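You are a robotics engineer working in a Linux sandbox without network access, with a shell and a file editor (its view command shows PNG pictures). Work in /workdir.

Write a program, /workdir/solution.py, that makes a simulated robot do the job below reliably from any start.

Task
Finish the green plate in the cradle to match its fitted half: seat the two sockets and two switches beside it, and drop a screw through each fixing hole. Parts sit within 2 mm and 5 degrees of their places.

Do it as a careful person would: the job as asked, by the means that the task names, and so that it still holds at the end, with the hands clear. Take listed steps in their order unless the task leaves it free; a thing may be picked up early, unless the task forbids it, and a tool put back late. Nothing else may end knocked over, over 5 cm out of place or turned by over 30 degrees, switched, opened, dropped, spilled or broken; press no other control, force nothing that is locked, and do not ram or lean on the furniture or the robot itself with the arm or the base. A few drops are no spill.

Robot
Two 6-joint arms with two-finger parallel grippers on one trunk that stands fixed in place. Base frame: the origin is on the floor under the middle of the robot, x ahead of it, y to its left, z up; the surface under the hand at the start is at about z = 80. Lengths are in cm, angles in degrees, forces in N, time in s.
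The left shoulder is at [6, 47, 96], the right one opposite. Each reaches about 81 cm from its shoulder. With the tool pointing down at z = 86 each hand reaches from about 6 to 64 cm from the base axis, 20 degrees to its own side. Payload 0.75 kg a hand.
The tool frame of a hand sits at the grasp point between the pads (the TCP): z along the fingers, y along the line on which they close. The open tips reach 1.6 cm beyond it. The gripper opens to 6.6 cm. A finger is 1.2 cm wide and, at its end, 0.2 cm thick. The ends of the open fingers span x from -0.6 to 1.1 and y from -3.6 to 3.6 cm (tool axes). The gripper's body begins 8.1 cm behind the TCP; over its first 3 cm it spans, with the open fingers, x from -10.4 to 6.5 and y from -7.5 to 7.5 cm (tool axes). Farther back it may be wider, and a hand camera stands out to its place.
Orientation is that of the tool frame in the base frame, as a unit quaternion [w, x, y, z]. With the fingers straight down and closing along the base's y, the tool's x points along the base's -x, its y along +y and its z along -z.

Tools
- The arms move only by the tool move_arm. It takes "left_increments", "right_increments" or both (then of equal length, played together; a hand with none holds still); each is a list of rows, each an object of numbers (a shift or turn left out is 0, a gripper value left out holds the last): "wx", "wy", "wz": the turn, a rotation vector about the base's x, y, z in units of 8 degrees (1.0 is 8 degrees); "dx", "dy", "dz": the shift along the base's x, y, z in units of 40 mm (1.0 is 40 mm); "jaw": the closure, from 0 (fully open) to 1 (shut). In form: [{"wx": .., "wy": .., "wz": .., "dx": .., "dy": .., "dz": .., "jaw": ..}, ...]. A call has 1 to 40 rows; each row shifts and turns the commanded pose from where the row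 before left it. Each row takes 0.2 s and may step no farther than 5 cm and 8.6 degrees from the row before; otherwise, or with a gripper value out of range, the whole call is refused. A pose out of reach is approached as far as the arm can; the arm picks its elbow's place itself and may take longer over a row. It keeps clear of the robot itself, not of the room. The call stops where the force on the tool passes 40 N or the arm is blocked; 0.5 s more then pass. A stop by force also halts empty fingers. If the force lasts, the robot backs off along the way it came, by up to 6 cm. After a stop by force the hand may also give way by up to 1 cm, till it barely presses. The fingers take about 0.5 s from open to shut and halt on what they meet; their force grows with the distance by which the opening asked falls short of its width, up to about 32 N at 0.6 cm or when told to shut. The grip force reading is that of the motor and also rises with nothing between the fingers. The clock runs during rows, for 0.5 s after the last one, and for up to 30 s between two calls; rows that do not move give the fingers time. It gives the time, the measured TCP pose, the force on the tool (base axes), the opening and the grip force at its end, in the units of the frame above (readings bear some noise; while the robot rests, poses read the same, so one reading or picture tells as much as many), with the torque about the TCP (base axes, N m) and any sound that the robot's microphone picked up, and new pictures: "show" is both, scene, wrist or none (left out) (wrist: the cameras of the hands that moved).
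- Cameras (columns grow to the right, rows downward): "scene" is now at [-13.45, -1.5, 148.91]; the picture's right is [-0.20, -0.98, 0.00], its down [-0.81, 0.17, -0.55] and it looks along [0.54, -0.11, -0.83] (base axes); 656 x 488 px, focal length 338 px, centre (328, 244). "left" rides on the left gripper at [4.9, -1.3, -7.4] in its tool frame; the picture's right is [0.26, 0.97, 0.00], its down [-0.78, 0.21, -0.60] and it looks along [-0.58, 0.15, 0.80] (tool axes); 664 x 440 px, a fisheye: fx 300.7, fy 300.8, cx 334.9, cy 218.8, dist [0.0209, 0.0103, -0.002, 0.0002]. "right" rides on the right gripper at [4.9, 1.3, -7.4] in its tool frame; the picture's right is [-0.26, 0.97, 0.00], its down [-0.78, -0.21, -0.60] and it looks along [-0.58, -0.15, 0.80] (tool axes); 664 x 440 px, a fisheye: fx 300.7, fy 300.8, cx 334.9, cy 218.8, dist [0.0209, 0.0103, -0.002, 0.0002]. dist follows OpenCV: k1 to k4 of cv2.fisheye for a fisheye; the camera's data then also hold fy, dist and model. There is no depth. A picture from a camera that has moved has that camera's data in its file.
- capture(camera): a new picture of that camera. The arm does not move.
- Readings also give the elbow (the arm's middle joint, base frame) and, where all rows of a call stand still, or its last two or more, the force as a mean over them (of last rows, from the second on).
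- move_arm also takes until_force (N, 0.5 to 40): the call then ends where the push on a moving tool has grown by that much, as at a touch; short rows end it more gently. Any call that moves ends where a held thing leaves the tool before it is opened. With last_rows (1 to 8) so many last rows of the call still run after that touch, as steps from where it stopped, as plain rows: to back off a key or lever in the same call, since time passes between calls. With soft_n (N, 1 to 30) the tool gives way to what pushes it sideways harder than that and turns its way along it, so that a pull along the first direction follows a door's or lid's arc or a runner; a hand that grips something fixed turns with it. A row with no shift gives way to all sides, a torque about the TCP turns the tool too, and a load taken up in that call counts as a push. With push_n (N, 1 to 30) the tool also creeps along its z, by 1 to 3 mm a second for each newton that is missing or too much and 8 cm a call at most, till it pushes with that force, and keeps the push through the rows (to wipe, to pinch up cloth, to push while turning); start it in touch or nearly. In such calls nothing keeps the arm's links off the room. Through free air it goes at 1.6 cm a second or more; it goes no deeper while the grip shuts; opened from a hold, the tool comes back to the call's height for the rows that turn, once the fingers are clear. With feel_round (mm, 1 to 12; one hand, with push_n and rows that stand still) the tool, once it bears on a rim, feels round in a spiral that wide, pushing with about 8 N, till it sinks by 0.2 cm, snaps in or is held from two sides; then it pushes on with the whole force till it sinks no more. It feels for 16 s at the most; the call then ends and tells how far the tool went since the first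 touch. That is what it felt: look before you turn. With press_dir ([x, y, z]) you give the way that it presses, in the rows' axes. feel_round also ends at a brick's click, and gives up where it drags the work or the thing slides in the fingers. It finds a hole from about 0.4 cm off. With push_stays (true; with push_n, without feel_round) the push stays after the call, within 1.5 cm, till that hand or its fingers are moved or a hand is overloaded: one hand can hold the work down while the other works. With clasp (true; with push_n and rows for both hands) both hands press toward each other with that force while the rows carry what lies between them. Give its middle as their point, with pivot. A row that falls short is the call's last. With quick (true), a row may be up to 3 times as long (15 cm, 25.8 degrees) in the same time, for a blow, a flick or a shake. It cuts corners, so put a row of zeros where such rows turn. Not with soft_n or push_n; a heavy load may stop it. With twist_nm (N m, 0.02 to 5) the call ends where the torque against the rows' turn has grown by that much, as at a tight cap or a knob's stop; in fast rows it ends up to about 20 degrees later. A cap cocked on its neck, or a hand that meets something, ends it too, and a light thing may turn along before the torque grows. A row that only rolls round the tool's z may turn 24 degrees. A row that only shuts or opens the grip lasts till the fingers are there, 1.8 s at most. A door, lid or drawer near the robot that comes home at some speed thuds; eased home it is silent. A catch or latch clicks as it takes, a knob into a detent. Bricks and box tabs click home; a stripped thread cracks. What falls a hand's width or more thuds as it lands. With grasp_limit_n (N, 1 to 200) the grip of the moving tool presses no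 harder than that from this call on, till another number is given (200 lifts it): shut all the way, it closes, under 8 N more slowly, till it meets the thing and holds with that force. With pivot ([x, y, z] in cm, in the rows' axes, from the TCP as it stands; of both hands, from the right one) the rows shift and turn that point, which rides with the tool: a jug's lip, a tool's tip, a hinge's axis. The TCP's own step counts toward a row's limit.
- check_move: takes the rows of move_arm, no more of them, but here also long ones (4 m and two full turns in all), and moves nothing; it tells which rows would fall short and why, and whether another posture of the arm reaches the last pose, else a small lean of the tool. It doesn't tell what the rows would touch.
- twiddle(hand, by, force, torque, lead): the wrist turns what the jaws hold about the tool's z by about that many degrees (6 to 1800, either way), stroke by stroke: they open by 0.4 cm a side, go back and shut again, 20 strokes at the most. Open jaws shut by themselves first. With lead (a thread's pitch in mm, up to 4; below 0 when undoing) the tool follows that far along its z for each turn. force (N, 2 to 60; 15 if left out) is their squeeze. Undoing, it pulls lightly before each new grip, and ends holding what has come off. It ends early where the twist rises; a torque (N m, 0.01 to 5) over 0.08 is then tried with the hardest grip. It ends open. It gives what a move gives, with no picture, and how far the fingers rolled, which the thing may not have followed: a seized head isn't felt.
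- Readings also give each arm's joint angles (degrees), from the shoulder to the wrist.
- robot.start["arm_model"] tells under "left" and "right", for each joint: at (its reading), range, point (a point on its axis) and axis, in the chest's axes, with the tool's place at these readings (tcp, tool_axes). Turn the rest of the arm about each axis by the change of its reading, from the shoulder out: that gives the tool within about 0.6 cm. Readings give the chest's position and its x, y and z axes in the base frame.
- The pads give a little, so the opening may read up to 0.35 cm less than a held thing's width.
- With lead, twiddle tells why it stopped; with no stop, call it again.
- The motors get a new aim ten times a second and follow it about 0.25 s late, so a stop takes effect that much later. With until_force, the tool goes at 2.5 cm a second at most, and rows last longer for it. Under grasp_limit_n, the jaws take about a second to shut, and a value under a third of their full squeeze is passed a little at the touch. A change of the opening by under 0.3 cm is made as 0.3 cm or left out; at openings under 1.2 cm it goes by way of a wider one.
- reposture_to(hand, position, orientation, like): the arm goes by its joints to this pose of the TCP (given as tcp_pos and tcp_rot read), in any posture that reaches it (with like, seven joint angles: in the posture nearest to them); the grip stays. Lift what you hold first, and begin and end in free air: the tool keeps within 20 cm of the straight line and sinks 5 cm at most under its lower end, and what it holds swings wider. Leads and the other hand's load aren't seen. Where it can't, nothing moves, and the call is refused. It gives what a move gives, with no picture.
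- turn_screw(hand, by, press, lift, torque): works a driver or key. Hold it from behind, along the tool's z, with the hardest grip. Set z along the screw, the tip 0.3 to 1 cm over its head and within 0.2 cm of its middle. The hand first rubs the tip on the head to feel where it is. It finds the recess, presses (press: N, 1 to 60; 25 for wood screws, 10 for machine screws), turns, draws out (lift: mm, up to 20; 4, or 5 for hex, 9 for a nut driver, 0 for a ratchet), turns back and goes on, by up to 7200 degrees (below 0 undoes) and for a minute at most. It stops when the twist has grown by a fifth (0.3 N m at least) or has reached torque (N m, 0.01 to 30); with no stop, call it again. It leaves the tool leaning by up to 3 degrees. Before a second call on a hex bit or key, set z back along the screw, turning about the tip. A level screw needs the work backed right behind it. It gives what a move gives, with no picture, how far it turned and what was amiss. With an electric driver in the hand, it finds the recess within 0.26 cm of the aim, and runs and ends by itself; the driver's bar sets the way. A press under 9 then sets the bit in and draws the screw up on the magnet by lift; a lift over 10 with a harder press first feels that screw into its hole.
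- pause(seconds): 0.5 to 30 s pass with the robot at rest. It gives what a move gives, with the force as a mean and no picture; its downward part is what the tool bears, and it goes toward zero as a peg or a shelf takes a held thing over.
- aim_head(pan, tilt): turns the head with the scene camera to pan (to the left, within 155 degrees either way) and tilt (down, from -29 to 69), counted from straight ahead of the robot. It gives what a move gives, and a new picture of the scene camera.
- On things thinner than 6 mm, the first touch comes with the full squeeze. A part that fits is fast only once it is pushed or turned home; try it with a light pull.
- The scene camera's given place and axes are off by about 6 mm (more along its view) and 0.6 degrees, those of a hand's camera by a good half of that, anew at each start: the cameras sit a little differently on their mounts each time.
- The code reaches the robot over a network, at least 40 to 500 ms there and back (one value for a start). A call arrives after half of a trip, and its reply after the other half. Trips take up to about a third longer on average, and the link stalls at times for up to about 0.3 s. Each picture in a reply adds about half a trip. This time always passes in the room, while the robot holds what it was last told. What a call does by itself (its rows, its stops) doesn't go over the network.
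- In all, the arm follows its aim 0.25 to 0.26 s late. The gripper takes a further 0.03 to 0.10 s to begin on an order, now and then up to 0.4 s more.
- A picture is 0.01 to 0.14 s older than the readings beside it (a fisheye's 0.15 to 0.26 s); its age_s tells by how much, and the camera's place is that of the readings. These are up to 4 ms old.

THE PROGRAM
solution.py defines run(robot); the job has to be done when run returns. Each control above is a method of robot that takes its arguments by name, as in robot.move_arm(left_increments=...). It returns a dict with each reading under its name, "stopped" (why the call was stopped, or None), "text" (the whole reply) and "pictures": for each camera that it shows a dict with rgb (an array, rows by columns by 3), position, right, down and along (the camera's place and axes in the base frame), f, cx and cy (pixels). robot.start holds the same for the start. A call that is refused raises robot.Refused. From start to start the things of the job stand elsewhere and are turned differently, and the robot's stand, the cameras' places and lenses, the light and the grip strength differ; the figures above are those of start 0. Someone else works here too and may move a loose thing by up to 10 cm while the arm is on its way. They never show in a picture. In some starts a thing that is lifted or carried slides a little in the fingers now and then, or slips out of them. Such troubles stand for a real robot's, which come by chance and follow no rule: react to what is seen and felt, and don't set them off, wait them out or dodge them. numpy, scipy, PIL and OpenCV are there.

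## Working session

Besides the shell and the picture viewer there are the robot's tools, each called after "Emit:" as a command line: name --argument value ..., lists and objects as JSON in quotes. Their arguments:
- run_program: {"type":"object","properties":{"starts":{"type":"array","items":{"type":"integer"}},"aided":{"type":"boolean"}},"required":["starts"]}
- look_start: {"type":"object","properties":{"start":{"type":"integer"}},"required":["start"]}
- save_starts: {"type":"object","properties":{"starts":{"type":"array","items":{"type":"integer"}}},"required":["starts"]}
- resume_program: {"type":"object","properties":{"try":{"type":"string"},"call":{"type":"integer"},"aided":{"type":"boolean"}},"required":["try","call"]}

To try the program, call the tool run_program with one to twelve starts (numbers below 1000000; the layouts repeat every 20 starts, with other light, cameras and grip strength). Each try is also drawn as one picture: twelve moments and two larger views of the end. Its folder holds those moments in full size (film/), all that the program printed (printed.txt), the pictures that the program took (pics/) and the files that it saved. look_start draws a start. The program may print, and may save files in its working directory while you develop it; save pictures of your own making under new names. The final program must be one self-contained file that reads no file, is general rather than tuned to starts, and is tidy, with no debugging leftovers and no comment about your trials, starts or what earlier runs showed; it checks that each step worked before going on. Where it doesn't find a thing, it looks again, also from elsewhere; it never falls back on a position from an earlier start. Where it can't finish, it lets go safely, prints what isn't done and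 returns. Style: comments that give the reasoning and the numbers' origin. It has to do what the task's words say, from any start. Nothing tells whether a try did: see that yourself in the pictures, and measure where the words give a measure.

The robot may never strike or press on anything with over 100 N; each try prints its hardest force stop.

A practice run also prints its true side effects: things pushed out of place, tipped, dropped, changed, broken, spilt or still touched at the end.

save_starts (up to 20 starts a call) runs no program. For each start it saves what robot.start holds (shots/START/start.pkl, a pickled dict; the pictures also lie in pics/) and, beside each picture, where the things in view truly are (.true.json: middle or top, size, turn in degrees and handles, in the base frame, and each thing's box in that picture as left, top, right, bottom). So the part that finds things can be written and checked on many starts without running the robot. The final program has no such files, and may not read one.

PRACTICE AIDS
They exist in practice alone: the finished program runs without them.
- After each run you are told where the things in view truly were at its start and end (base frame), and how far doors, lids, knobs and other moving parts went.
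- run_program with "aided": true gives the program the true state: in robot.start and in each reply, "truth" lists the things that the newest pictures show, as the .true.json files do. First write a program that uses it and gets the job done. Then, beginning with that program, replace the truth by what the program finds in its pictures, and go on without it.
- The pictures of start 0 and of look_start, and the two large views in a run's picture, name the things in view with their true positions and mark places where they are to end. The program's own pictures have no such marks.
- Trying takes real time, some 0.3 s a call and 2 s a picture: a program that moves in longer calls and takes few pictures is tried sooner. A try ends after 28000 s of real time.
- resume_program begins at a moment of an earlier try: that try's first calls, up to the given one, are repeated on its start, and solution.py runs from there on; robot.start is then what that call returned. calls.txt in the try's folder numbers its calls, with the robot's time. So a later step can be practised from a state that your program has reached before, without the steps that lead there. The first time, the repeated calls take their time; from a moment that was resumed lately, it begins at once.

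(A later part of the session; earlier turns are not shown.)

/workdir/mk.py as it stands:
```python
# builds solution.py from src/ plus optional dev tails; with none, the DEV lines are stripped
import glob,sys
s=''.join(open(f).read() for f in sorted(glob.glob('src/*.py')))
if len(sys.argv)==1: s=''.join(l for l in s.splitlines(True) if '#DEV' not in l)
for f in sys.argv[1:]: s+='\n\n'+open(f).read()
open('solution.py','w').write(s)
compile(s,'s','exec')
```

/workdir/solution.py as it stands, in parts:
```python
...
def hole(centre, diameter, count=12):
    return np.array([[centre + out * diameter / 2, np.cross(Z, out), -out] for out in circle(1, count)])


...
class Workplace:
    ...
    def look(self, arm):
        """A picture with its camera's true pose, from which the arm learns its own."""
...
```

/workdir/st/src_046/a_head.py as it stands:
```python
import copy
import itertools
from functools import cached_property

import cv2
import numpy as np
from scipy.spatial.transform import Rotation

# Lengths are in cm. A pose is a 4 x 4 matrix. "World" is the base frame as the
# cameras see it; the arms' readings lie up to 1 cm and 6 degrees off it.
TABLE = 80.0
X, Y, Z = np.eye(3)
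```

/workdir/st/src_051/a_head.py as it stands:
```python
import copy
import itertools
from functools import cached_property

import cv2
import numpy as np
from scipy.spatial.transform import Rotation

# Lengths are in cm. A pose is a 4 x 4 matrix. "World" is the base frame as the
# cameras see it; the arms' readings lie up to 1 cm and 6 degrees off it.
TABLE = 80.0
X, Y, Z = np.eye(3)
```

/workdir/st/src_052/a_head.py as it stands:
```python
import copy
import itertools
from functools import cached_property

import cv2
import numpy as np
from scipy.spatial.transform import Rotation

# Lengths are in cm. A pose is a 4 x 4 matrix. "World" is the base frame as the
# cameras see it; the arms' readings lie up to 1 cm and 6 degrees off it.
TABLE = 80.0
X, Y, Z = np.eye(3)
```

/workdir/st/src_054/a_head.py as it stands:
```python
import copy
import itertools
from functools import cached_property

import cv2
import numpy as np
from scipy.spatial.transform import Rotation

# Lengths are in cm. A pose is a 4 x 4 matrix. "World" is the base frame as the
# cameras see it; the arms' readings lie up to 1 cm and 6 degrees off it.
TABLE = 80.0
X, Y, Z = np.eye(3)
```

Emit:
run_program --starts '[1001,1002,1009,1011,1013,404,405,410]' --aided true

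```text
start 1001: the program ran to its end; ended at 1101 s after 442 calls; force stops 0; side effects: none; picture: runs/057_start1001/film.png
truly, at the start (base frame, cm): six amp socket middle [55.8, 3.3, 81.0], turned -116.0 degrees; fixing screw middle [31.6, -38.4, 80.8], turned 172.0 degrees; fixing screw middle [29.1, -42.0, 80.9], turned 72.0 degrees; piano switch middle [24.7, 18.3, 81.2], turned -94.0 degrees; fixing screw middle [23.7, -46.0, 80.9], turned 114.0 degrees; fixing screw middle [29.2, -36.5, 80.9], turned -85.0 degrees; piano switch middle [39.9, 10.5, 81.2], turned 72.0 degrees; six amp socket middle [27.3, 8.7, 81.0], turned 172.0 degrees; half-fitted plate middle [37.8, -15.0, 82.4], turned -90.0 degrees; cover plate middle [56.8, -33.4, 80.1], turned 164.0 degrees; upturned back box middle [75.1, -2.7, 82.3], turned -143.0 degrees
truly, at the end (base frame, cm): six amp socket middle [37.7, -26.6, 82.3], turned -90.0 degrees; fixing screw middle [40.0, -26.6, 82.6], turned -144.0 degrees; fixing screw middle [40.0, -23.1, 82.6], turned 126.0 degrees; piano switch middle [37.7, -23.1, 82.5], turned -90.0 degrees; fixing screw middle [35.4, -20.9, 82.6], turned 126.0 degrees; fixing screw middle [35.5, -23.1, 82.6], turned -41.0 degrees; piano switch middle [37.7, -20.8, 82.5], turned -91.0 degrees; fixing screw middle [40.0, -20.9, 82.6], turned -72.0 degrees; fixing screw middle [35.5, -17.3, 82.6], turned -60.0 degrees; six amp socket middle [37.7, -17.3, 82.3], turned -90.0 degrees; fixing screw middle [40.0, -17.3, 82.6], turned -65.0 degrees; fixing screw middle [35.4, -26.6, 82.6], turned -122.0 degrees; half-fitted plate middle [37.8, -15.0, 82.4], turned -90.0 degrees; cover plate middle [56.8, -33.4, 80.1], turned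 164.0 degrees; upturned back box middle [75.1, -2.7, 82.3], turned -143.0 degrees; fan regulator knob middle [79.5, -9.7, 86.4], turned to 0.0 degrees (shut 0.0, open 240.0)
truly, parts that move: fan regulator knob turns from 0 (shut) to 240 (open) degrees: 0 at the start, 0 to 0 on the way, 0 at the end; red fan regulator board second rocker turns from -8 (shut) to 8 (open) degrees: -8 at the start, -8 to -8 on the way, -8 at the end; red fan regulator board first rocker turns from -8 (shut) to 8 (open) degrees: -8 at the start, -8 to -8 on the way, -8 at the end
VERDICT OK

start 1002: the program ran to its end; ended at 1419 s after 610 calls; force stops 0; side effects: none; picture: runs/057_start1002/film.png
truly, at the start (base frame, cm): six amp socket middle [36.2, 5.6, 81.0], turned -54.0 degrees; fixing screw middle [23.8, -37.0, 80.9], turned 25.0 degrees; piano switch middle [30.9, 20.6, 81.2], turned -67.0 degrees; piano switch middle [34.0, 14.1, 81.2], turned 3.0 degrees; six amp socket middle [26.4, 8.3, 81.0], turned 28.0 degrees; half-fitted plate middle [37.8, -20.0, 82.4], turned -90.0 degrees
truly, at the end (base frame, cm): six amp socket middle [37.8, -31.6, 82.3], turned -90.0 degrees; fixing screw middle [35.5, -28.1, 82.6], turned 95.0 degrees; fixing screw middle [40.1, -31.6, 82.6], turned -111.0 degrees; piano switch middle [37.8, -28.1, 82.5], turned -90.0 degrees; fixing screw middle [35.4, -25.9, 82.6], turned 44.0 degrees; fixing screw middle [40.1, -28.1, 82.6], turned 165.0 degrees; piano switch middle [37.7, -25.9, 82.5], turned -90.0 degrees; fixing screw middle [35.5, -31.7, 82.6], turned 102.0 degrees; fixing screw middle [35.5, -22.4, 82.6], turned -75.0 degrees; six amp socket middle [37.8, -22.4, 82.3], turned -91.0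 degrees; fixing screw middle [40.1, -22.4, 82.6], turned -67.0 degrees; fixing screw middle [40.1, -25.9, 82.6], turned 54.0 degrees; half-fitted plate middle [37.8, -20.0, 82.4], turned -90.0 degrees; cover plate middle [56.8, -38.4, 80.1], turned 164.0 degrees; upturned back box middle [75.1, -7.7, 82.3], turned -143.0 degrees; fan regulator knob middle [79.5, -14.7, 86.4], turned to 0.0 degrees (shut 0.0, open 240.0)
truly, parts that move: fan regulator knob turns from 0 (shut) to 240 (open) degrees: 0 at the start, 0 to 0 on the way, 0 at the end
447 no loose screw was in view
489 the right arm stopped in row 12 (right hand): the held thing left the tool
520 the fingers missed a screw
535 the fingers missed a screw
VERDICT OK

start 1009: the program ran to its end; ended at 1470 s after 630 calls; force stops 0; side effects: none; picture: runs/057_start1009/film.png
truly, at the start (base frame, cm): six amp socket middle [48.6, -3.4, 81.0], turned -93.0 degrees; fixing screw middle [46.1, -25.6, 80.9], turned -83.0 degrees; piano switch middle [29.9, 7.4, 81.2], turned 49.0 degrees; piano switch middle [45.9, 10.6, 81.2], turned -105.0 degrees; six amp socket middle [39.1, 4.1, 81.0], turned -179.0 degrees; half-fitted plate middle [37.8, -20.0, 82.4], turned -90.0 degrees
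truly, at the end (base frame, cm): six amp socket middle [37.8, -31.6, 82.3], turned -91.0 degrees; fixing screw middle [40.1, -31.6, 82.6], turned -95.0 degrees; fixing screw middle [35.5, -28.1, 82.6], turned -97.0 degrees; piano switch middle [37.8, -25.8, 82.5], turned 90.0 degrees; fixing screw middle [35.5, -22.3, 82.6], turned -31.0 degrees; fixing screw middle [40.1, -25.8, 82.6], turned 76.0 degrees; piano switch middle [37.8, -28.1, 82.5], turned -90.0 degrees; fixing screw middle [35.5, -31.6, 82.6], turned 12.0 degrees; fixing screw middle [40.1, -22.3, 82.6], turned -49.0 degrees; six amp socket middle [37.8, -22.3, 82.3], turned -90.0 degrees; fixing screw middle [40.1, -28.1, 82.6], turned 175.0 degrees; fixing screw middle [35.5, -25.8, 82.6], turned 105.0 degrees; half-fitted plate middle [37.8, -20.0, 82.4], turned -90.0 degrees; cover plate middle [56.8, -38.4, 80.1], turned 164.0 degrees; upturned back box middle [75.1, -7.6, 82.3], turned -143.0 degrees; fan regulator knob middle [79.5, -14.7, 86.4], turned to 0.0 degrees (shut 0.0, open 240.0)
truly, parts that move: fan regulator knob turns from 0 (shut) to 240 (open) degrees: 0 at the start, 0 to 0 on the way, 0 at the end; red fan regulator board second rocker turns from -8 (shut) to 8 (open) degrees: -8 at the start, -8 to -8 on the way, -8 at the end; red fan regulator board first rocker turns from -8 (shut) to 8 (open) degrees: -8 at the start, -8 to -8 on the way, -8 at the end; blue switchboard second rocker turns from -8 (shut) to 8 (open) degrees: -8 at the start, -8 to -8 on the way, -8 at the end; blue switchboard first rocker turns from -8 (shut) to 8 (open) degrees: -8 at the start, -8 to -8 on the way, -8 at the end
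105 the right arm stopped in row 6 (right hand): the held thing left the tool
127 the fingers missed the socket
481 no loose screw was in view
493 the fingers missed a screw
569 no loose screw was in view
VERDICT OK

start 1011: the program ran to its end; ended at 962 s after 416 calls; force stops 0; side effects: none; picture: runs/057_start1011/film.png
truly, at the start (base frame, cm): six amp socket middle [40.5, 1.6, 81.0], turned -103.0 degrees; fixing screw middle [24.6, -37.2, 80.9], turned -73.0 degrees; piano switch middle [26.6, 7.3, 81.2], turned 6.0 degrees; fixing screw middle [25.0, -51.1, 80.9], turned -12.0 degrees; piano switch middle [45.6, 14.8, 81.2], turned -120.0 degrees; fixing screw middle [43.4, -41.4, 80.2], turned -62.0 degrees; six amp socket middle [25.9, -3.1, 81.0], turned 54.0 degrees; half-fitted plate middle [37.8, -20.0, 82.4], turned -90.0 degrees
truly, at the end (base frame, cm): six amp socket middle [37.9, -31.6, 82.3], turned -90.0 degrees; fixing screw middle [35.5, -22.3, 82.6], turned -93.0 degrees; fixing screw middle [40.2, -31.6, 82.6], turned -1.0 degrees; piano switch middle [37.9, -25.8, 82.5], turned 90.0 degrees; fixing screw middle [35.6, -25.8, 82.6], turned 106.0 degrees; fixing screw middle [35.6, -28.2, 82.6], turned 105.0 degrees; piano switch middle [37.9, -28.2, 82.5], turned -90.0 degrees; fixing screw middle [35.6, -31.6, 82.6], turned -50.0 degrees; fixing screw middle [40.1, -22.3, 82.6], turned 140.0 degrees; six amp socket middle [37.8, -22.3, 82.3], turned -90.0 degrees; fixing screw middle [40.2, -25.8, 82.6], turned -178.0 degrees; fixing screw middle [40.2, -28.2, 82.6], turned -80.0 degrees; half-fitted plate middle [37.8, -20.0, 82.4], turned -90.0 degrees; cover plate middle [56.8, -38.4, 80.1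], turned 164.0 degrees; upturned back box middle [75.1, -7.6, 82.3], turned -143.0 degrees; fan regulator knob middle [79.5, -14.7, 86.4], turned to 0.0 degrees (shut 0.0, open 240.0)
truly, parts that move: fan regulator knob turns from 0 (shut) to 240 (open) degrees: 0 at the start, 0 to 0 on the way, 0 at the end; red fan regulator board second rocker turns from -8 (shut) to 8 (open) degrees: -8 at the start, -8 to -8 on the way, -8 at the end
61 out of the right arm's reach
VERDICT OK

start 1013: the program ran to its end; ended at 984 s after 450 calls; force stops 0; side effects: none; picture: runs/057_start1013/film.png
truly, at the start (base frame, cm): six amp socket middle [41.4, 2.2, 81.0], turned 91.0 degrees; fixing screw middle [34.7, -33.1, 80.9], turned -65.0 degrees; fixing screw middle [28.7, -35.0, 80.9], turned -32.0 degrees; piano switch middle [33.6, 11.3, 81.2], turned -57.0 degrees; piano switch middle [56.9, 10.0, 81.2], turned -168.0 degrees; fixing screw middle [41.3, -42.3, 81.7], turned -90.0 degrees; fixing screw middle [44.9, -46.0, 80.9], turned 124.0 degrees; six amp socket middle [33.4, 2.4, 81.0], turned -38.0 degrees; half-fitted plate middle [42.8, -20.0, 82.4], turned -90.0 degrees
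truly, at the end (base frame, cm): six amp socket middle [42.8, -31.7, 82.3], turned -89.0 degrees; fixing screw middle [40.5, -22.3, 82.6], turned -6.0 degrees; fixing screw middle [40.5, -28.2, 82.6], turned -5.0 degrees; piano switch middle [42.8, -25.9, 82.5], turned -90.0 degrees; fixing screw middle [40.5, -25.9, 82.6], turned -63.0 degrees; fixing screw middle [45.1, -31.7, 82.6], turned -136.0 degrees; piano switch middle [42.8, -28.2, 82.5], turned 90.0 degrees; fixing screw middle [45.1, -22.4, 82.6], turned -36.0 degrees; fixing screw middle [45.0, -25.9, 82.6], turned 169.0 degrees; six amp socket middle [42.8, -22.4, 82.3], turned -91.0 degrees; fixing screw middle [40.5, -31.7, 82.6], turned 22.0 degrees; fixing screw middle [45.1, -28.2, 82.6], turned -100.0 degrees; half-fitted plate middle [42.8, -20.0, 82.4], turned -90.0 degrees; cover plate middle [61.8, -38.4, 80.1], turned 164.0 degrees; upturned back box middle [80.1, -7.7, 82.3], turned -143.0 degrees; fan regulator knob middle [84.5, -14.7, 86.4], turned to 0.0 degrees (shut 0.0, open 240.0)
truly, parts that move: fan regulator knob turns from 0 (shut) to 240 (open) degrees: 0 at the start, 0 to 0 on the way, 0 at the end; red fan regulator board second rocker turns from -8 (shut) to 8 (open) degrees: -8 at the start, -8 to -8 on the way, -8 at the end; red fan regulator board first rocker turns from -8 (shut) to 8 (open) degrees: -8 at the start, -8 to -8 on the way, -8 at the end
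VERDICT OK

start 404: the program ran to its end; ended at 1293 s after 487 calls; force stops 0; side effects: none; picture: runs/057_start404/film.png
truly, at the start (base frame, cm): six amp socket middle [52.1, 3.8, 81.0], turned 164.0 degrees; fixing screw middle [23.1, -37.1, 80.2], turned 66.0 degrees; fixing screw middle [33.3, -45.1, 81.7], turned -90.0 degrees; piano switch middle [35.5, 8.5, 81.2], turned -47.0 degrees; fixing screw middle [30.8, -37.9, 80.2], turned -79.0 degrees; piano switch middle [56.0, 16.7, 81.2], turned -7.0 degrees; six amp socket middle [26.6, 0.4, 81.0], turned -24.0 degrees; fixing screw middle [35.9, -56.8, 80.9], turned -135.0 degrees; half-fitted plate middle [37.8, -20.0, 82.4], turned -90.0 degrees; cover plate middle [56.8, -38.4, 80.1], turned 164.0 degrees
truly, at the end (base frame, cm): six amp socket middle [37.7, -31.6, 82.3], turned -90.0 degrees; fixing screw middle [40.0, -31.6, 82.6], turned 141.0 degrees; fixing screw middle [40.1, -22.3, 82.6], turned -63.0 degrees; piano switch middle [37.8, -25.8, 82.5], turned -90.0 degrees; fixing screw middle [35.4, -31.6, 82.6], turned -27.0 degrees; fixing screw middle [40.0, -28.1, 82.6], turned -173.0 degrees; piano switch middle [37.7, -28.1, 82.5], turned -91.0 degrees; fixing screw middle [35.5, -28.1, 82.6], turned -17.0 degrees; fixing screw middle [35.4, -25.8, 82.6], turned 81.0 degrees; six amp socket middle [37.8, -22.3, 82.3], turned -90.0 degrees; fixing screw middle [35.5, -22.3, 82.6], turned -95.0 degrees; fixing screw middle [40.0, -25.8, 82.6], turned 32.0 degrees; half-fitted plate middle [37.8, -20.0, 82.4], turned -90.0 degrees; cover plate middle [56.8, -38.4, 80.1], turned 164.0 degrees; upturned back box middle [75.1, -7.6, 82.3], turned -143.0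 degrees; fan regulator knob middle [79.5, -14.7, 86.4], turned to 0.0 degrees (shut 0.0, open 240.0)
truly, parts that move: fan regulator knob turns from 0 (shut) to 240 (open) degrees: 0 at the start, 0 to 0 on the way, 0 at the end; red fan regulator board second rocker turns from -8 (shut) to 8 (open) degrees: -8 at the start, -8 to -8 on the way, -8 at the end; red fan regulator board first rocker turns from -8 (shut) to 8 (open) degrees: -8 at the start, -8 to -8 on the way, -8 at the end
VERDICT OK

start 405: the program ran to its end; ended at 990 s after 458 calls; force stops 0; side effects: none; picture: runs/057_start405/film.png
truly, at the start (base frame, cm): six amp socket middle [49.9, -12.6, 81.0], turned -56.0 degrees; fixing screw middle [24.8, -36.9, 80.9], turned 179.0 degrees; piano switch middle [29.9, 9.8, 81.2], turned -72.0 degrees; piano switch middle [55.7, -4.5, 81.2], turned 113.0 degrees; six amp socket middle [38.6, 1.1, 81.0], turned 149.0 degrees; half-fitted plate middle [37.8, -25.0, 82.4], turned -90.0 degrees
truly, at the end (base frame, cm): six amp socket middle [37.8, -27.3, 82.3], turned -90.0 degrees; fixing screw middle [40.1, -33.1, 82.6], turned -111.0 degrees; fixing screw middle [40.1, -30.9, 82.6], turned 160.0 degrees; piano switch middle [37.8, -30.9, 82.5], turned -90.0 degrees; fixing screw middle [40.0, -36.6, 82.6], turned 96.0 degrees; fixing screw middle [35.5, -33.2, 82.6], turned -125.0 degrees; piano switch middle [37.8, -33.1, 82.5], turned 91.0 degrees; fixing screw middle [35.5, -27.3, 82.6], turned -24.0 degrees; fixing screw middle [40.1, -27.3, 82.6], turned -17.0 degrees; six amp socket middle [37.7, -36.6, 82.3], turned -90.0 degrees; fixing screw middle [35.5, -30.9, 82.6], turned 143.0 degrees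; fixing screw middle [35.4, -36.7, 82.6], turned -81.0 degrees; half-fitted plate middle [37.8, -25.0, 82.4], turned -90.0 degrees; cover plate middle [56.8, -43.4, 80.1], turned 164.0 degrees; upturned back box middle [75.1, -12.6, 82.3], turned -143.0 degrees; fan regulator knob middle [79.5, -19.7, 86.4], turned to 0.0 degrees (shut 0.0, open 240.0)
truly, parts that move: fan regulator knob turns from 0 (shut) to 240 (open) degrees: 0 at the start, 0 to 0 on the way, 0 at the end; red fan regulator board second rocker turns from -8 (shut) to 8 (open) degrees: -8 at the start, -8 to -8 on the way, -8 at the end; red fan regulator board first rocker turns from -8 (shut) to 8 (open) degrees: -8 at the start, -8 to -8 on the way, -8 at the end
309 a screw is not down in its hole
371 a screw is not down in its hole
VERDICT OK

start 410: the simulator could not run this start; take another
```

```bash
cd /workdir && cp st/final_056.py solution.py; cat dev/t_full.py | head -90; echo ======; cut -c1-230 runs/057_start1009/log.txt | awk '$1>=395' | grep -v -E "settle|fit plate" | head -90
```

```text
def checkpoint(job):
    global J;J=job
    R=J.place.robot
    print('=====',R.n,len(J.place.empty),len(J.screws.open))
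    if CKPT and type(R).__name__=='Replay' and R.n in CKPT: dump((J.place,J),f'/workdir/st/{R.name}_{R.n}.pkl')
CKPT=globals().get('CKPT',())
def verdict(J):
    R=J.place.robot;W=J.place
    W.overview(apply(W.plate,-10*Y));T=list(R.truth)
    W.right.set_jaw(6.6);W.right.travel(W.lookout(W.right,apply(W.plate,-7*Y),15),W.HIGH);W.picture(W.right);T+=R.truth
    W.right.travel(W.lookout(W.right,apply(W.plate,(2,-2,0)),15),W.HIGH);W.picture(W.right);T+=R.truth
    pl=[t for t in T if t['name']=='half-fitted plate'][0];P=inv(pose(turn(Z,pl['yaw']+90),[*pl['centre'][:2],PLATE_TOP]))
    bad=[]
    for kind,y in SLOTS:
        ok=[t for t in T if kind in t['name'] and np.abs(apply(P,t['centre'])-(0,y,-.55 if kind=='socket' else -.37)).max()<.21 and t['tilt']<4 and abs((t['yaw']-pl['yaw']+90)%(360 if kind=='socket' else 180)-90)<5]
        if not ok: bad.append((kind,y))
        for x in (FIXING,-FIXING):
            s=[apply(P,t['centre'])[2].round(2) for t in T if t['name']=='fixing screw' and np.abs(apply(P,t['centre'])[:2]-(x,y)).max()<.3]
            print('screw',kind,y,x,s)
            if not s or s[0]>-.1: bad.append((x,y,s[:1]))
    say('VERDICT','OK' if not bad else (len(bad),bad[:2]))
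def main(robot):
    globals().get('_run',run)(robot)
    if robot.truth: verdict(J)
_look=Workplace.look;_LK=open('looks.pkl','wb')
def _logged(self,arm):
    v=_look(self,arm)
    pickle.dump(dict(n=self.robot.n,side=arm.side,T=v.T,opening=v.opening,mount=arm.mount,plate=self.plate,block=self.block,located=v.located,open=list(J.screws.open),empty=list(self.empty),holds=arm.holds is not None),_LK);_LK.flush()
    return v
Workplace.look=_logged
======
===== 0 4 8
mount 0.926829268292683 [-0.32   0.616  0.447 -0.001 -0.     0.   ]
mount 0.8780487804878049 [-0.014  0.398 -0.199 -0.002 -0.     0.003]
plate [(np.float32(0.82), array([ 38. , -19.8]))]
mount 0.9046167247386759 [-0.004  0.042  0.024  0.003 -0.001  0.003]
located 14
plate [(np.float32(0.91), array([ 37.8, -20.2]))]
block 0.93 [ -3.049 -26.603] 0.78
scale 0.9962086988711712 [0.996 0.996 1.    0.997 1.    1.    0.998 0.998 0.992 0.996 0.996 0.995 0.996 0.996] [0.04 0.01 0.   0.   0.   0.   0.   0.   0.   0.12 0.62 0.03 0.18 0.01]
block 0.9 [ -2.972 -26.501] 0.78
screws [(0.92, 0, [26.6, -41.6, 81.7]), (0.91, 0, [27.5, -48.3, 81.7]), (0.84, 0, [33.5, -57.0, 81.7]), (0.81, 0, [36.3, -45.3, 82.5]), (0.8, 0, [42.8, -50.1, 81.7]), (0.77, 0, [27.2, -34.0, 81.7]), (0.71, 0, [46.1, -25.9, 81.7]),
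===== 31 4 8
plate [(np.float32(0.84), array([ 37.601, -19.617]))]
found [('socket', 0.88, [39.0, 3.8]), ('socket', 0.88, [48.6, -3.6]), ('switch', 0.85, [30.0, 7.0]), ('switch', 0.85, [45.8, 10.2])]
pick switch right True [[-0.0, 1.0, 0.0], [0.98, 0.0, -0.21], [-0.21, 0.0, -0.98]]
   look 35 right True 49 0.98 [0.03 0.06 0.03]
   look 37 right True 54 1.0 [ 0.02 -0.04 -0.01]
   look 39 right True 96 1.0 [-0.05 -0.02 -0.14]
  measure switch [30.04  7.16 82.06] 138.3 0.92 [133, 133]
   look 41 right True 92 0.88 [0.01 0.01 0.12]
  measure switch [30.03  7.16 82.07] 138.1 0.85 [120, 123]
  gripped 5.54 5.6
   look 45 right True 91 0.88 [ 0.01 -0.02 -0.03]
  first fit True [69, 70, 68, 28, 63] [ 0.02 -0.    0.  ]
   look 48 right True 65 0.98 [ 0.06 -0.09 -0.04]
   holes 0.32
  hold True [ 0.07 -0.    0.36 -0.04 -0.02  0.07] slide 0.35 rest 0.2
  down [-0.1  -0.07  0.77] -0.05
  down [0.05 0.06 0.1 ] -0.05
   look 58 right True 70 1.0 [ 0.   -0.02  0.01]
  seated [-0.08 -0.1   0.01  0.99  0.03 -0.36] 1.0 144
===== 58 3 8
plate [(np.float32(0.83), array([ 37.601, -19.817]))]
found [('socket', 0.88, [39.0, 4.0]), ('socket', 0.88, [48.6, -3.4]), ('switch', 0.85, [45.8, 10.4])]
pick socket right True [[-0.0, -1.0, -0.0], [-0.98, 0.0, -0.21], [0.21, 0.0, -0.98]]
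   look 62 right True 82 1.0 [ 0.03  0.07 -0.03]
   look 64 right True 101 0.98 [-0.05 -0.11 -0.02]
  measure socket [39.15  3.84 82.05] -89.2 1.0 [158, 14, 218, 11, 158, 13, 218, 17]
   look 66 right True 100 0.97 [0.02 0.01 0.02]
  measure socket [39.15  3.84 82.06] -89.1 1.0 [158, 11, 217, 10, 217, 12, 158, 10]
  gripped 5.54 5.6
   look 72 right True 90 0.87 [0.01 0.01 0.01]
  first fit True [169, 168, 168, 168, 30] [0.07 0.   0.  ]
   look 76 right True 70 1.0 [-0.02 -0.01 -0.03]
   holes 0.46
  hold True [-0.02 -0.   -0.02 -0.02  0.01  0.  ] slide -0.06 rest 0.3
  down [-0.06 -0.06  0.53] 0.28
  down [-0.01  0.    0.3 ] 0.28
   look 88 right True 75 1.0 [0.03 0.03 0.01]
  seated [ 0.02  0.01  0.01 -0.44 -0.57 -0.22] 1.0 218
===== 88 2 8
plate [(np.float32(0.82), array([ 37.801, -19.817]))]
found [('socket', 0.88, [48.4, -3.4]), ('switch', 0.85, [45.6, 10.4])]
pick socket right True [[-0.0, 1.0, 0.0], [0.98, 0.0, -0.21], [-0.21, 0.0, -0.98]]
   look 92 right True 100 0.98 [0.02 0.02 0.01]
   look 94 right True 87 0.95 [-0.04 -0.   -0.02]
  measure socket [48.64 -3.75 82.06] -3.2 0.98 [170, 35, 231, 11, 170, 64, 231, 62]
   look 96 right True 75 0.91 [ 0.   -0.04  0.06]
  measure socket [48.64 -3.76 82.06] -3.2 0.96 [174, 32, 227, 38, 227, 19, 174, 15]
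  gripped 5.54 5.6
   look 103 right True 60 0.88 [ 0.   -0.01  0.  ]
  first fit True [179, 177, 178, 68, 179] [ 0.01 -0.02  0.  ]
Trying again: the right arm stopped in row 6 (right hand): the held thing left the tool.
===== 108 2 8
   look 110 right True 113 0.99 [ 0.04  0.05 -0.01]
   look 112 right True 122 0.99 [-0.09 -0.04 -0.02]
   look 114 right True 110 0.99 [0.08 0.03 0.01]
   look 116 right True 113 0.94 [-0.08  0.02  0.05]
examined 116 socket [49.8  -5.67 82.02] 161 0.86
rescue left lean 44 [[0.98, -0.06, -0.2], [0.16, 0.83, 0.53], [0.26, 0.4, -0.69]]
   look 119 left True 76 0.93 [ 0.15 -0.14 -0.37]
   look 121 left True 61 0.94 [-0.09 -0.09  0.01]
  gripped 0.0 [-0.27  0.47 -0.38]
Trying again: the fingers missed the socket.
===== 130 2 8
   look 133 right True 87 1.0 [ 0.01 -0.01 -0.07]
   look 135 right True 102 1.0 [0.02 0.04 0.07]
  seated [ 0.06  0.11 -0.   -0.01 -0.09 -0.3 ] 0.09 11
  seated [ 0.06 -0.07 -0.    0.   -0.02  0.04] 0.12 15
  seated [ 0.02  0.03 -0.   -0.19 -0.06 -0.11] 0.02 3
  seated [ 0.06  0.06 -0.    0.01 -0.04 -0.06] 0.05 11
   look 137 right True 112 0.98 [0.02 0.02 0.01]
   look 139 right True 105 0.96 [-0.01 -0.02  0.  ]
   look 141 right True 97 0.95 [ 0.01 -0.02 -0.04]
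examined 141 socket [54.33 -6.96 81.69] 168 0.93
rescue right lean 48 [[0.98, 0.01, -0.21], [0.14, 0.7, 0.7], [0.08, 0.57, 0.17]]
   look 143 right True 48 0.81 [-0.06  0.03  0.05]
  gripped 5.45 [ 0.01 -0.32 -0.16]
  stage [ 44.2 -42.7  80. ] 0 short 97
   look 150 right True 87 0.93 [ 0.02  0.03 -0.  ]
```

```bash
cd /workdir && sed -n 28,135p src/q_screws.py
```

```text
        place = self.place
        place.screws = spot_screws(views, place, apply(place.plate, (-1, -21, 0)), 28, self.least)
        print("screws", [(round(float(s.score), 2), int(s.lying), s.head.round(1).tolist()) for s in place.screws])  #DEV

    def search(self):
        """Looks the table over anew, each time from other sides and a little farther."""
        place, views = self.place, []
        self.searches += 1
        spread = 1 + 0.15 * min(self.searches, 3)
        for x, y in place.ROUND:
            target = apply(place.plate, (x if x < 0 else x * spread + 3, (y + 15) * spread - 15, TABLE - PLATE_TOP))
            view = place.visit(self.arm, target, 18, (0, 50, -50)[self.searches % 3])
            if view is not None and view.located:
                views.append(view)
                place.cloth.add(view)
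        self.spot(views)
        self.review()

    def inspect(self, spot, reach):
        """Notes anew the screws round a spot, seen from three sides, as a screw gleams only toward some."""
        place = self.place
        views = [place.visit(self.arm, spot, 15, swing, slant) for swing, slant in ((70, 12), (0, 0), (-70, 12))]
        views = [view for view in views if view is not None]
        found = spot_screws(views, place, spot, reach, self.least) if views else []
        found = [screw for screw in found if np.linalg.norm((screw.middle - spot)[:2]) < reach]
        place.screws = [screw for screw in place.screws if np.linalg.norm((screw.middle - spot)[:2]) >= reach] + found
        print("inspect", place.robot.n, [(round(float(s.score), 2), int(s.lying), s.head.round(1).tolist()) for s in found])  #DEV
        self.fresh += found
        if box_distance(spot, place.plate, CRADLE) < 1.5:
            self.review()

    def review(self):
        """Looks at the plate anew: which holes are open, and whether a screw lies astray on it."""
        place, stuck = self.place, []
        views = place.plate_views()
        strays = find_strays(views, self.bare, place)
        place.screws = [screw for screw in place.screws if place.floor(screw.middle) < PLATE_TOP] + strays
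        self.fresh += strays

        def to_stray(hole):
            at = apply(place.plate, (hole[1], hole[0][1], FLANGE))
            return min([box_distance(at, screw.T, screw.box) for screw in strays], default=9)
        for hole in HOLES:
            states = {hole_state(view, place.plate, *hole) for view in views} - {None}
            if states == {"empty"} and hole not in self.open:
                self.open.append(hole)
            elif states and "empty" not in states and to_stray(hole) > 0.7:
                self.open = [other for other in self.open if other != hole]
                stuck += [hole] * (states == {"stuck"})
        # There is one screw for each hole, so a stray that is left over covers its own.
        if strays and not self.open:
            self.open.append(min(HOLES, key=to_stray))
        if strays or stuck: say(place.robot.n, "review", len(self.open), stuck, [(round(float(s.score), 2), apply(inv(place.plate), s.head).round(1).tolist()) for s in strays])  #DEV
        for hole in stuck:
            self.press_home(*hole)

    def under(self, screw):
        """The height of what a screw lies or stands on."""
        return round(screw.head[2] - HEAD_RADIUS, 2) if screw.lying else self.place.floor(screw.head)

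    def misses(self, screw):
        return [swept for spot, swept in self.missed if np.linalg.norm(screw.middle - spot) < 0.6]

    def next_screw(self):
        """The best screw to take, or None: strays on the plate, then clear matches, and of those the standing
        ones, as they are in the way. A doubtful one that the fingers have missed twice waits for the next search."""
        place = self.place

        def rank(screw):
            return (screw.lying + len(self.misses(screw)) - screw.head[2] / 10 - min(screw.score, 0.5) * 20
                    - 5 * (place.floor(screw.middle) >= PLATE_TOP) - 0.5 * (screw in self.fresh))
        while self.open:
            screws = [screw for screw in place.screws if len(self.misses(screw)) < (6 if screw.score > 0.55 else 2) + self.searches]
            screw = min(screws, key=rank, default=None)
            if screw is None or screw in self.fresh or (screw.score > 0.62 and not screw.lying):
                return screw
            self.inspect(screw.middle, 3)
        return None

    def grasps(self, screw, floor):
        """The ways to take a screw by its head: cost, opening, and the hand's pose as a path of one.

        A standing screw is taken from any side and at the slant that suits the hole,
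        a lying one across its length with the fingertips on the table.
        """
        outward = bearing(screw.head - self.arm.chain.shoulder)
        yaws = bearing(screw.axis) + np.array([0, 180]) if screw.lying else outward + np.arange(-150, 151, 15)
        for yaw, tilt, aside in itertools.product(yaws, range(-30, 31, 10), self.ASIDE):
            for variant in (0, 12, -12) if screw.lying else (0.55, 0.3):
                R = aimed(yaw, tilt)
                if screw.lying:
                    R = turn(screw.axis, variant) @ R
                    T = kept_over(pose(R, screw.head - aside * R[:, 0] - Z), 0.4, floor + 0.06)
                    cost = 0.3 * angle(R.T @ screw.axis, turn(Y, self.SLANT) @ Z)
                else:
                    T = kept_over(pose(R, screw.head - R @ (aside, 0, -variant)), 0.4, floor + 0.18)
                    cost = abs(tilt + self.SLANT) + 15 * (tilt > 0) + abs(yaw - outward) / 15 + 60 * (0.55 - variant)
                cost += 200 * max(0.2 + apply(inv(T), screw.head)[2], 0) + 200 * max(abs(aside) - 0.2, 0)
                yield from ((cost, 1.6, [T]), (cost + 8, 1.25, [T]))

    def sweeps(self, screw, floor):
        """The same for pushing a screw along a wall of block or cradle and away from it, to where the fingers have room.

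        The inner face of the rear finger pushes, leaning back so as not to ride up on the screw. It meets the end
        that is nearer to the wall, which swings the other one outward. A fingertip that is pushed over the cloth
        away from the shoulder jams, so in that way it keeps 2 mm over it, and is less sure to catch the screw.
        """
        place = self.place
```

```bash
cd /workdir && f(){ grep -v -E "^   look|settle|fit plate|state|seated|mount" runs/057_start$1/log.txt | awk -v a=$2 -v b=$3 '/^=====/{n=$2} n>=a && n<=b' | cut -c1-260; }; grep -m1 "^screws" runs/057_start1009/log.txt; f 1009 420 600; echo; echo ---- 1002;  grep -m1 "^screws" runs/057_start1002/log.txt; f 1002 380 560
```

```text
screws [(0.92, 0, [26.6, -41.6, 81.7]), (0.91, 0, [27.5, -48.3, 81.7]), (0.84, 0, [33.5, -57.0, 81.7]), (0.81, 0, [36.3, -45.3, 82.5]), (0.8, 0, [42.8, -50.1, 81.7]), (0.77, 0, [27.2, -34.0, 81.7]), (0.71, 0, [46.1, -25.9, 81.7]), (0.66, 1, [38.8, -37.1, 80.3]), (0.38, 1, [21.4, -65.1, 80.3])]
===== 436 0 1
inspect 442 []
===== 442 0 1
inspect 448 []
screws [(0.7, 1, [35.2, -38.4, 80.3]), (0.42, 0, [36.6, -51.6, 82.8]), (0.37, 0, [20.6, -20.6, 81.7]), (0.33, 1, [26.7, -68.6, 80.3])]
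Trying again: no loose screw was in view.
===== 481 0 1
inspect 487 [(0.81, 1, [35.1, -38.3, 80.3])]
grasp [ 35.1  -38.33  80.28] True cost 113 1.25 1 axis [-1.    0.   -0.09] room 0.35
  seen 0.78 [ 0.09 -0.06  0.  ]
  gripped 0.0 [ 0.43 -0.19  0.12]
Trying again: the fingers missed a screw.
===== 496 0 1
inspect 502 [(0.8, 1, [35.8, -37.5, 80.3])]
===== 502 0 1
grasp [ 35.81 -37.45  80.28] True cost 153 3.0 10 axis [ 0.64 -0.72 -0.27] room 0.63
  seen 0.83 [-0.    0.09  0.  ]
===== 512 0 1
inspect 518 []
===== 518 0 1
inspect 524 []
inspect 531 []
inspect 537 []
screws [(0.68, 1, [34.7, -38.7, 80.3]), (0.38, 1, [49.4, -33.1, 80.3]), (0.35, 0, [21.8, -69.2, 81.7]), (0.32, 1, [46.3, -16.5, 80.3]), (0.31, 1, [21.5, -29.5, 80.3])]
Trying again: no loose screw was in view.
===== 569 0 1
inspect 575 [(0.8, 1, [34.7, -38.6, 80.3])]
grasp [ 34.66 -38.64  80.28] True cost 136 3.0 8 axis [-0.45  0.89 -0.07] room 1.06
  seen 0.81 [-0.02 -0.04  0.  ]
===== 584 0 1
inspect 590 [(0.78, 1, [29.8, -39.6, 80.3])]
===== 590 0 1
grasp [ 29.78 -39.63  80.28] True cost 32 1.6 1 axis [-1.    0.    0.09] room 0.88
  seen 0.78 [ 0.06 -0.    0.  ]
  gripped 0.43 [ 0.19  0.11 -0.23]
  straighten from -85 tilt 40 at [-0.   6.6  0.1] 12
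  held 610 [ 0.22  0.   -0.22] slant 1.0 lean 0.0 score 232 tip moved [-0.52  0.    0.12]
  hole [-0.03  0.01 -0.  ] 0.98
  peck 614 [ 0.05  0.01 -0.23]
    on [ 0.06  0.02 -0.47]
    on [ 0.08  0.02 -0.82]
plate [(np.float32(0.81), array([ 37.972, -19.6  ]))]
screw socket -2.33 2.3 [np.float64(-0.25)]
screw socket -2.33 -2.3 [np.float64(-0.25), np.float64(-0.25), np.float64(-0.25)]
screw switch -5.85 2.3 [np.float64(-0.25), np.float64(-0.25)]
screw switch -5.85 -2.3 [np.float64(-0.25), np.float64(-0.25), np.float64(-0.25)]
screw switch -8.11 2.3 [np.float64(-0.25), np.float64(-0.25), np.float64(-0.25)]
screw switch -8.11 -2.3 [np.float64(-0.25), np.float64(-0.25), np.float64(-0.25)]
screw socket -11.63 2.3 [np.float64(-0.25), np.float64(-0.25), np.float64(-0.25)]
screw socket -11.63 -2.3 [np.float64(-0.25), np.float64(-0.25), np.float64(-0.25)]
cpu 119 MB 461

---- 1002
screws [(0.94, 0, [23.6, -37.2, 81.6]), (0.86, 0, [39.3, -56.2, 81.7]), (0.86, 0, [34.6, -39.0, 81.7]), (0.84, 0, [35.9, -48.3, 82.5]), (0.84, 0, [29.0, -43.4, 81.7]), (0.82, 0, [36.0, -45.5, 82.5]), (0.67, 1, [42.1, -43.8, 80.3]), (0.66, 1, [39.4, -48.4, 80.3]), (0.37, 1, [20.9, -65.1, 80.3])]
===== 408 0 1
inspect 414 []
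screws [(0.65, 1, [45.4, -36.7, 80.3]), (0.38, 1, [21.9, -66.2, 80.3])]
Trying again: no loose screw was in view.
===== 447 0 1
inspect 453 [(0.8, 1, [45.4, -36.7, 80.3])]
grasp [ 45.44 -36.66  80.28] True cost 28 1.25 1 axis [ 1.   -0.    0.09] room 0.68
  seen 0.84 [0.   0.03 0.  ]
  gripped 0.46 [ 0.16 -0.01 -0.21]
  straighten from 85 tilt 50 at [-0.  -6.7  0.5] 18
  held 472 [ 0.21 -0.   -0.19] slant 31.0 lean 0.0 score 334 tip moved [ 0.35  0.   -0.11]
  straighten from 31 tilt 50 at [-0.  -6.7  0.6] 51
  held 483 [ 0.21 -0.   -0.19] slant 30.0 lean 0.0 score 331 tip moved [ 0.27  0.   -0.13]
  straighten from 30 tilt 50 at [-0.  -6.7  0.6] 51
Trying again: the right arm stopped in row 12 (right hand): the held thing left the tool.
===== 492 0 1
inspect 498 [(0.81, 1, [38.1, -47.1, 80.3])]
===== 498 0 1
grasp [ 38.06 -47.11  80.28] True cost 280 3.0 13 axis [0.4  0.91 0.07] room 0.03
  seen 0.81 [ 0.03 -0.03  0.  ]
===== 508 0 1
inspect 514 [(0.7, 1, [35.8, -54.4, 80.3]), (0.37, 1, [34.9, -54.1, 80.3])]
===== 514 0 1
grasp [ 35.84 -54.41  80.28] True cost 183 1.6 1 axis [ 0.82 -0.    0.57] room 0.21
  seen 0.8 [0.03 0.03 0.  ]
  gripped 0.0 [ 0.36 -0.1   0.37]
Trying again: the fingers missed a screw.
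===== 523 0 1
inspect 529 [(0.72, 1, [35.8, -54.4, 80.3]), (0.36, 1, [35.6, -52.6, 80.3])]
===== 529 0 1
grasp [ 35.84 -54.41  80.28] True cost 223 1.6 1 axis [ 0.82 -0.    0.57] room 0.22
  seen 0.79 [-0.    0.03  0.  ]
  gripped 0.0 [ 0.19 -0.09  0.35]
Trying again: the fingers missed a screw.
===== 538 0 1
inspect 544 [(0.71, 1, [35.8, -54.4, 80.3]), (0.36, 1, [35.6, -52.6, 80.3])]
===== 544 0 1
grasp [ 35.84 -54.42  80.28] True cost 222 3.0 10 axis [-0.89 -0.29  0.36] room 0.22
  seen 0.77 [0.03 0.12 0.  ]
===== 553 0 1
inspect 559 [(0.66, 1, [28.6, -52.2, 80.3])]
===== 559 0 1
grasp [ 28.58 -52.22  80.28] True cost 32 1.6 1 axis [-1.   -0.    0.09] room 1.44
  seen 0.65 [ 0.12 -0.06  0.  ]
  gripped 0.46 [ 0.26 -0.15 -0.23]
  straighten from -84 tilt 40 at [-0.   6.5  0. ] 12
  held 579 [ 0.34 -0.   -0.19] slant 31.0 lean 0.0 score 341 tip moved [ 0.38  0.   -0.1 ]
  straighten from 31 tilt 50 at [-0.   6.8  0.7] 51
  held 590 [ 0.42 -0.   -0.16] slant 15.0 lean 0.0 score 285 tip moved [-0.06  0.    0.08]
  hole [-0.04 -0.07  0.  ] 0.99
  peck 594 [-0.03  0.06 -0.19]
    on [-0.02 -0.03 -0.46]
    on [-0.01  0.01 -0.8 ]
plate [(np.float32(0.77), array([ 37.388, -20.019]))]
screw socket -2.33 2.3 [np.float64(-0.25), np.float64(-0.25)]
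screw socket -2.33 -2.3 [np.float64(-0.25), np.float64(-0.25), np.float64(-0.25)]
screw switch -5.85 2.3 [np.float64(-0.25), np.float64(-0.25), np.float64(-0.25)]
screw switch -5.85 -2.3 [np.float64(-0.25), np.float64(-0.25), np.float64(-0.25)]
screw switch -8.11 2.3 [np.float64(-0.25), np.float64(-0.25), np.float64(-0.25)]
screw switch -8.11 -2.3 [np.float64(-0.25), np.float64(-0.25), np.float64(-0.25)]
screw socket -11.63 2.3 [np.float64(-0.25), np.float64(-0.25), np.float64(-0.25)]
screw socket -11.63 -2.3 [np.float64(-0.25), np.float64(-0.25), np.float64(-0.25)]
cpu 121 MB 454
```

```bash
cd /workdir && python3 - <<'E'
s=open('src/a_head.py').read()
doc='''"""Finishes the green plate: seats two sockets and two switches, then drops a screw through each fixing hole.

The arms' readings are too rough for this work, so the hand cameras lead. The patterned table cloth is mapped
first, and each later picture of it tells where the hand truly is. Parts and screws are measured on the table
and again between the fingers. A step that fails its check raises Trouble and is begun anew from a fresh look.
"""
'''
if not s.startswith('"""'): open('src/a_head.py','w').write(doc+s)
E
python3 mk.py && python3 lint.py; diff solution.py st/final_056.py; md5sum solution.py; cp solution.py st/final_058.py; grep -n "^def colour_gains" -A24 solution.py; grep -n "def in_clutter" -A8 solution.py; grep -n "print(" solution.py
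```

```text
attrs only stored []
long []
1,6d0
< """Finishes the green plate: seats two sockets and two switches, then drops a screw through each fixing hole.
< 
< The arms' readings are too rough for this work, so the hand cameras lead. The patterned table cloth is mapped
< first, and each later picture of it tells where the hand truly is. Parts and screws are measured on the table
< and again between the fingers. A step that fails its check raises Trouble and is begun anew from a fresh look.
< """
fc5a71f6a1d0ccd7b759c468f8b09f5a  solution.py
130:def colour_gains(rgb):
131-    """The gains of red, green and blue that take a warm or cold cast out of a picture of the cloth.
132-    Where the parts look white, the purest magenta has its blue 0.47 of the way from its green to its red."""
133-    cloth = blur(rgb, 1.5)[is_magenta(rgb)]
134-    if len(cloth) < 2000:
135-        return np.ones(3, np.float32)
136-    purity = (cloth[:, 0] - cloth[:, 1]) / (cloth[:, 0] + 40)
137-    r, g, b = np.median(cloth[purity >= np.percentile(purity, 65)], 0)
138-    cold = np.clip(np.log(b / (g + 0.47 * (r - g))) / 2, -0.2, 0.2)
139-    return np.exp(np.float32([cold, 0, -cold]))
140-
141-
142-class Lens:
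143-    """Pixels to directions in the camera's frame and back, pinhole or OpenCV fisheye."""
144-
145-    def __init__(self, picture):
146-        self.gains = colour_gains(np.asarray(picture["rgb"], np.float32))
147-        self.f = np.array([picture["f"], picture.get("fy", picture["f"])])
148-        self.centre = np.array([picture["cx"], picture["cy"]])
149-        self.theta = np.linspace(0, 1.5, 3000)
150-        if picture.get("model") == "fisheye":
151-            self.radius = self.theta * np.polyval([*picture["dist"][::-1], 1], self.theta ** 2)
152-        else:
153-            self.radius = np.tan(self.theta)
154-        rows, columns = picture["rgb"].shape[:2]
1171:    def in_clutter(self, point):
1172-        """Other people's boxes and papers lie from 28 cm behind the plate and 65 cm beyond it, but not in the table's corner."""
1173-        x, y, _ = apply(inv(self.plate), point)
1174-        return x > max(25, y + 8) or y < -58
1175-
1176-    def floor(self, points):
1177-        """The height of the surface under each point."""
1178-        on_plate = apply(inv(self.plate), points)
1179-        on_block = self.block is not None and within(apply(inv(self.block), points), 0 * Z, *(2 * BLOCK[1, :2] - 0.2))
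2502:                print(f"Trying again: {trouble}.")
2526:                print(f"Letting go: {trouble}.")
2549:                print(f"The {arm.side} hand stays where it is: {trouble}.")
2552:            print(f"Not done: {kinds.count('socket')} socket(s), {kinds.count('switch')} switch(es), "
2555:            print("All four parts are seated, with a screw in each fixing hole.")
2563:        print(f"Giving up: {trouble}.")
```

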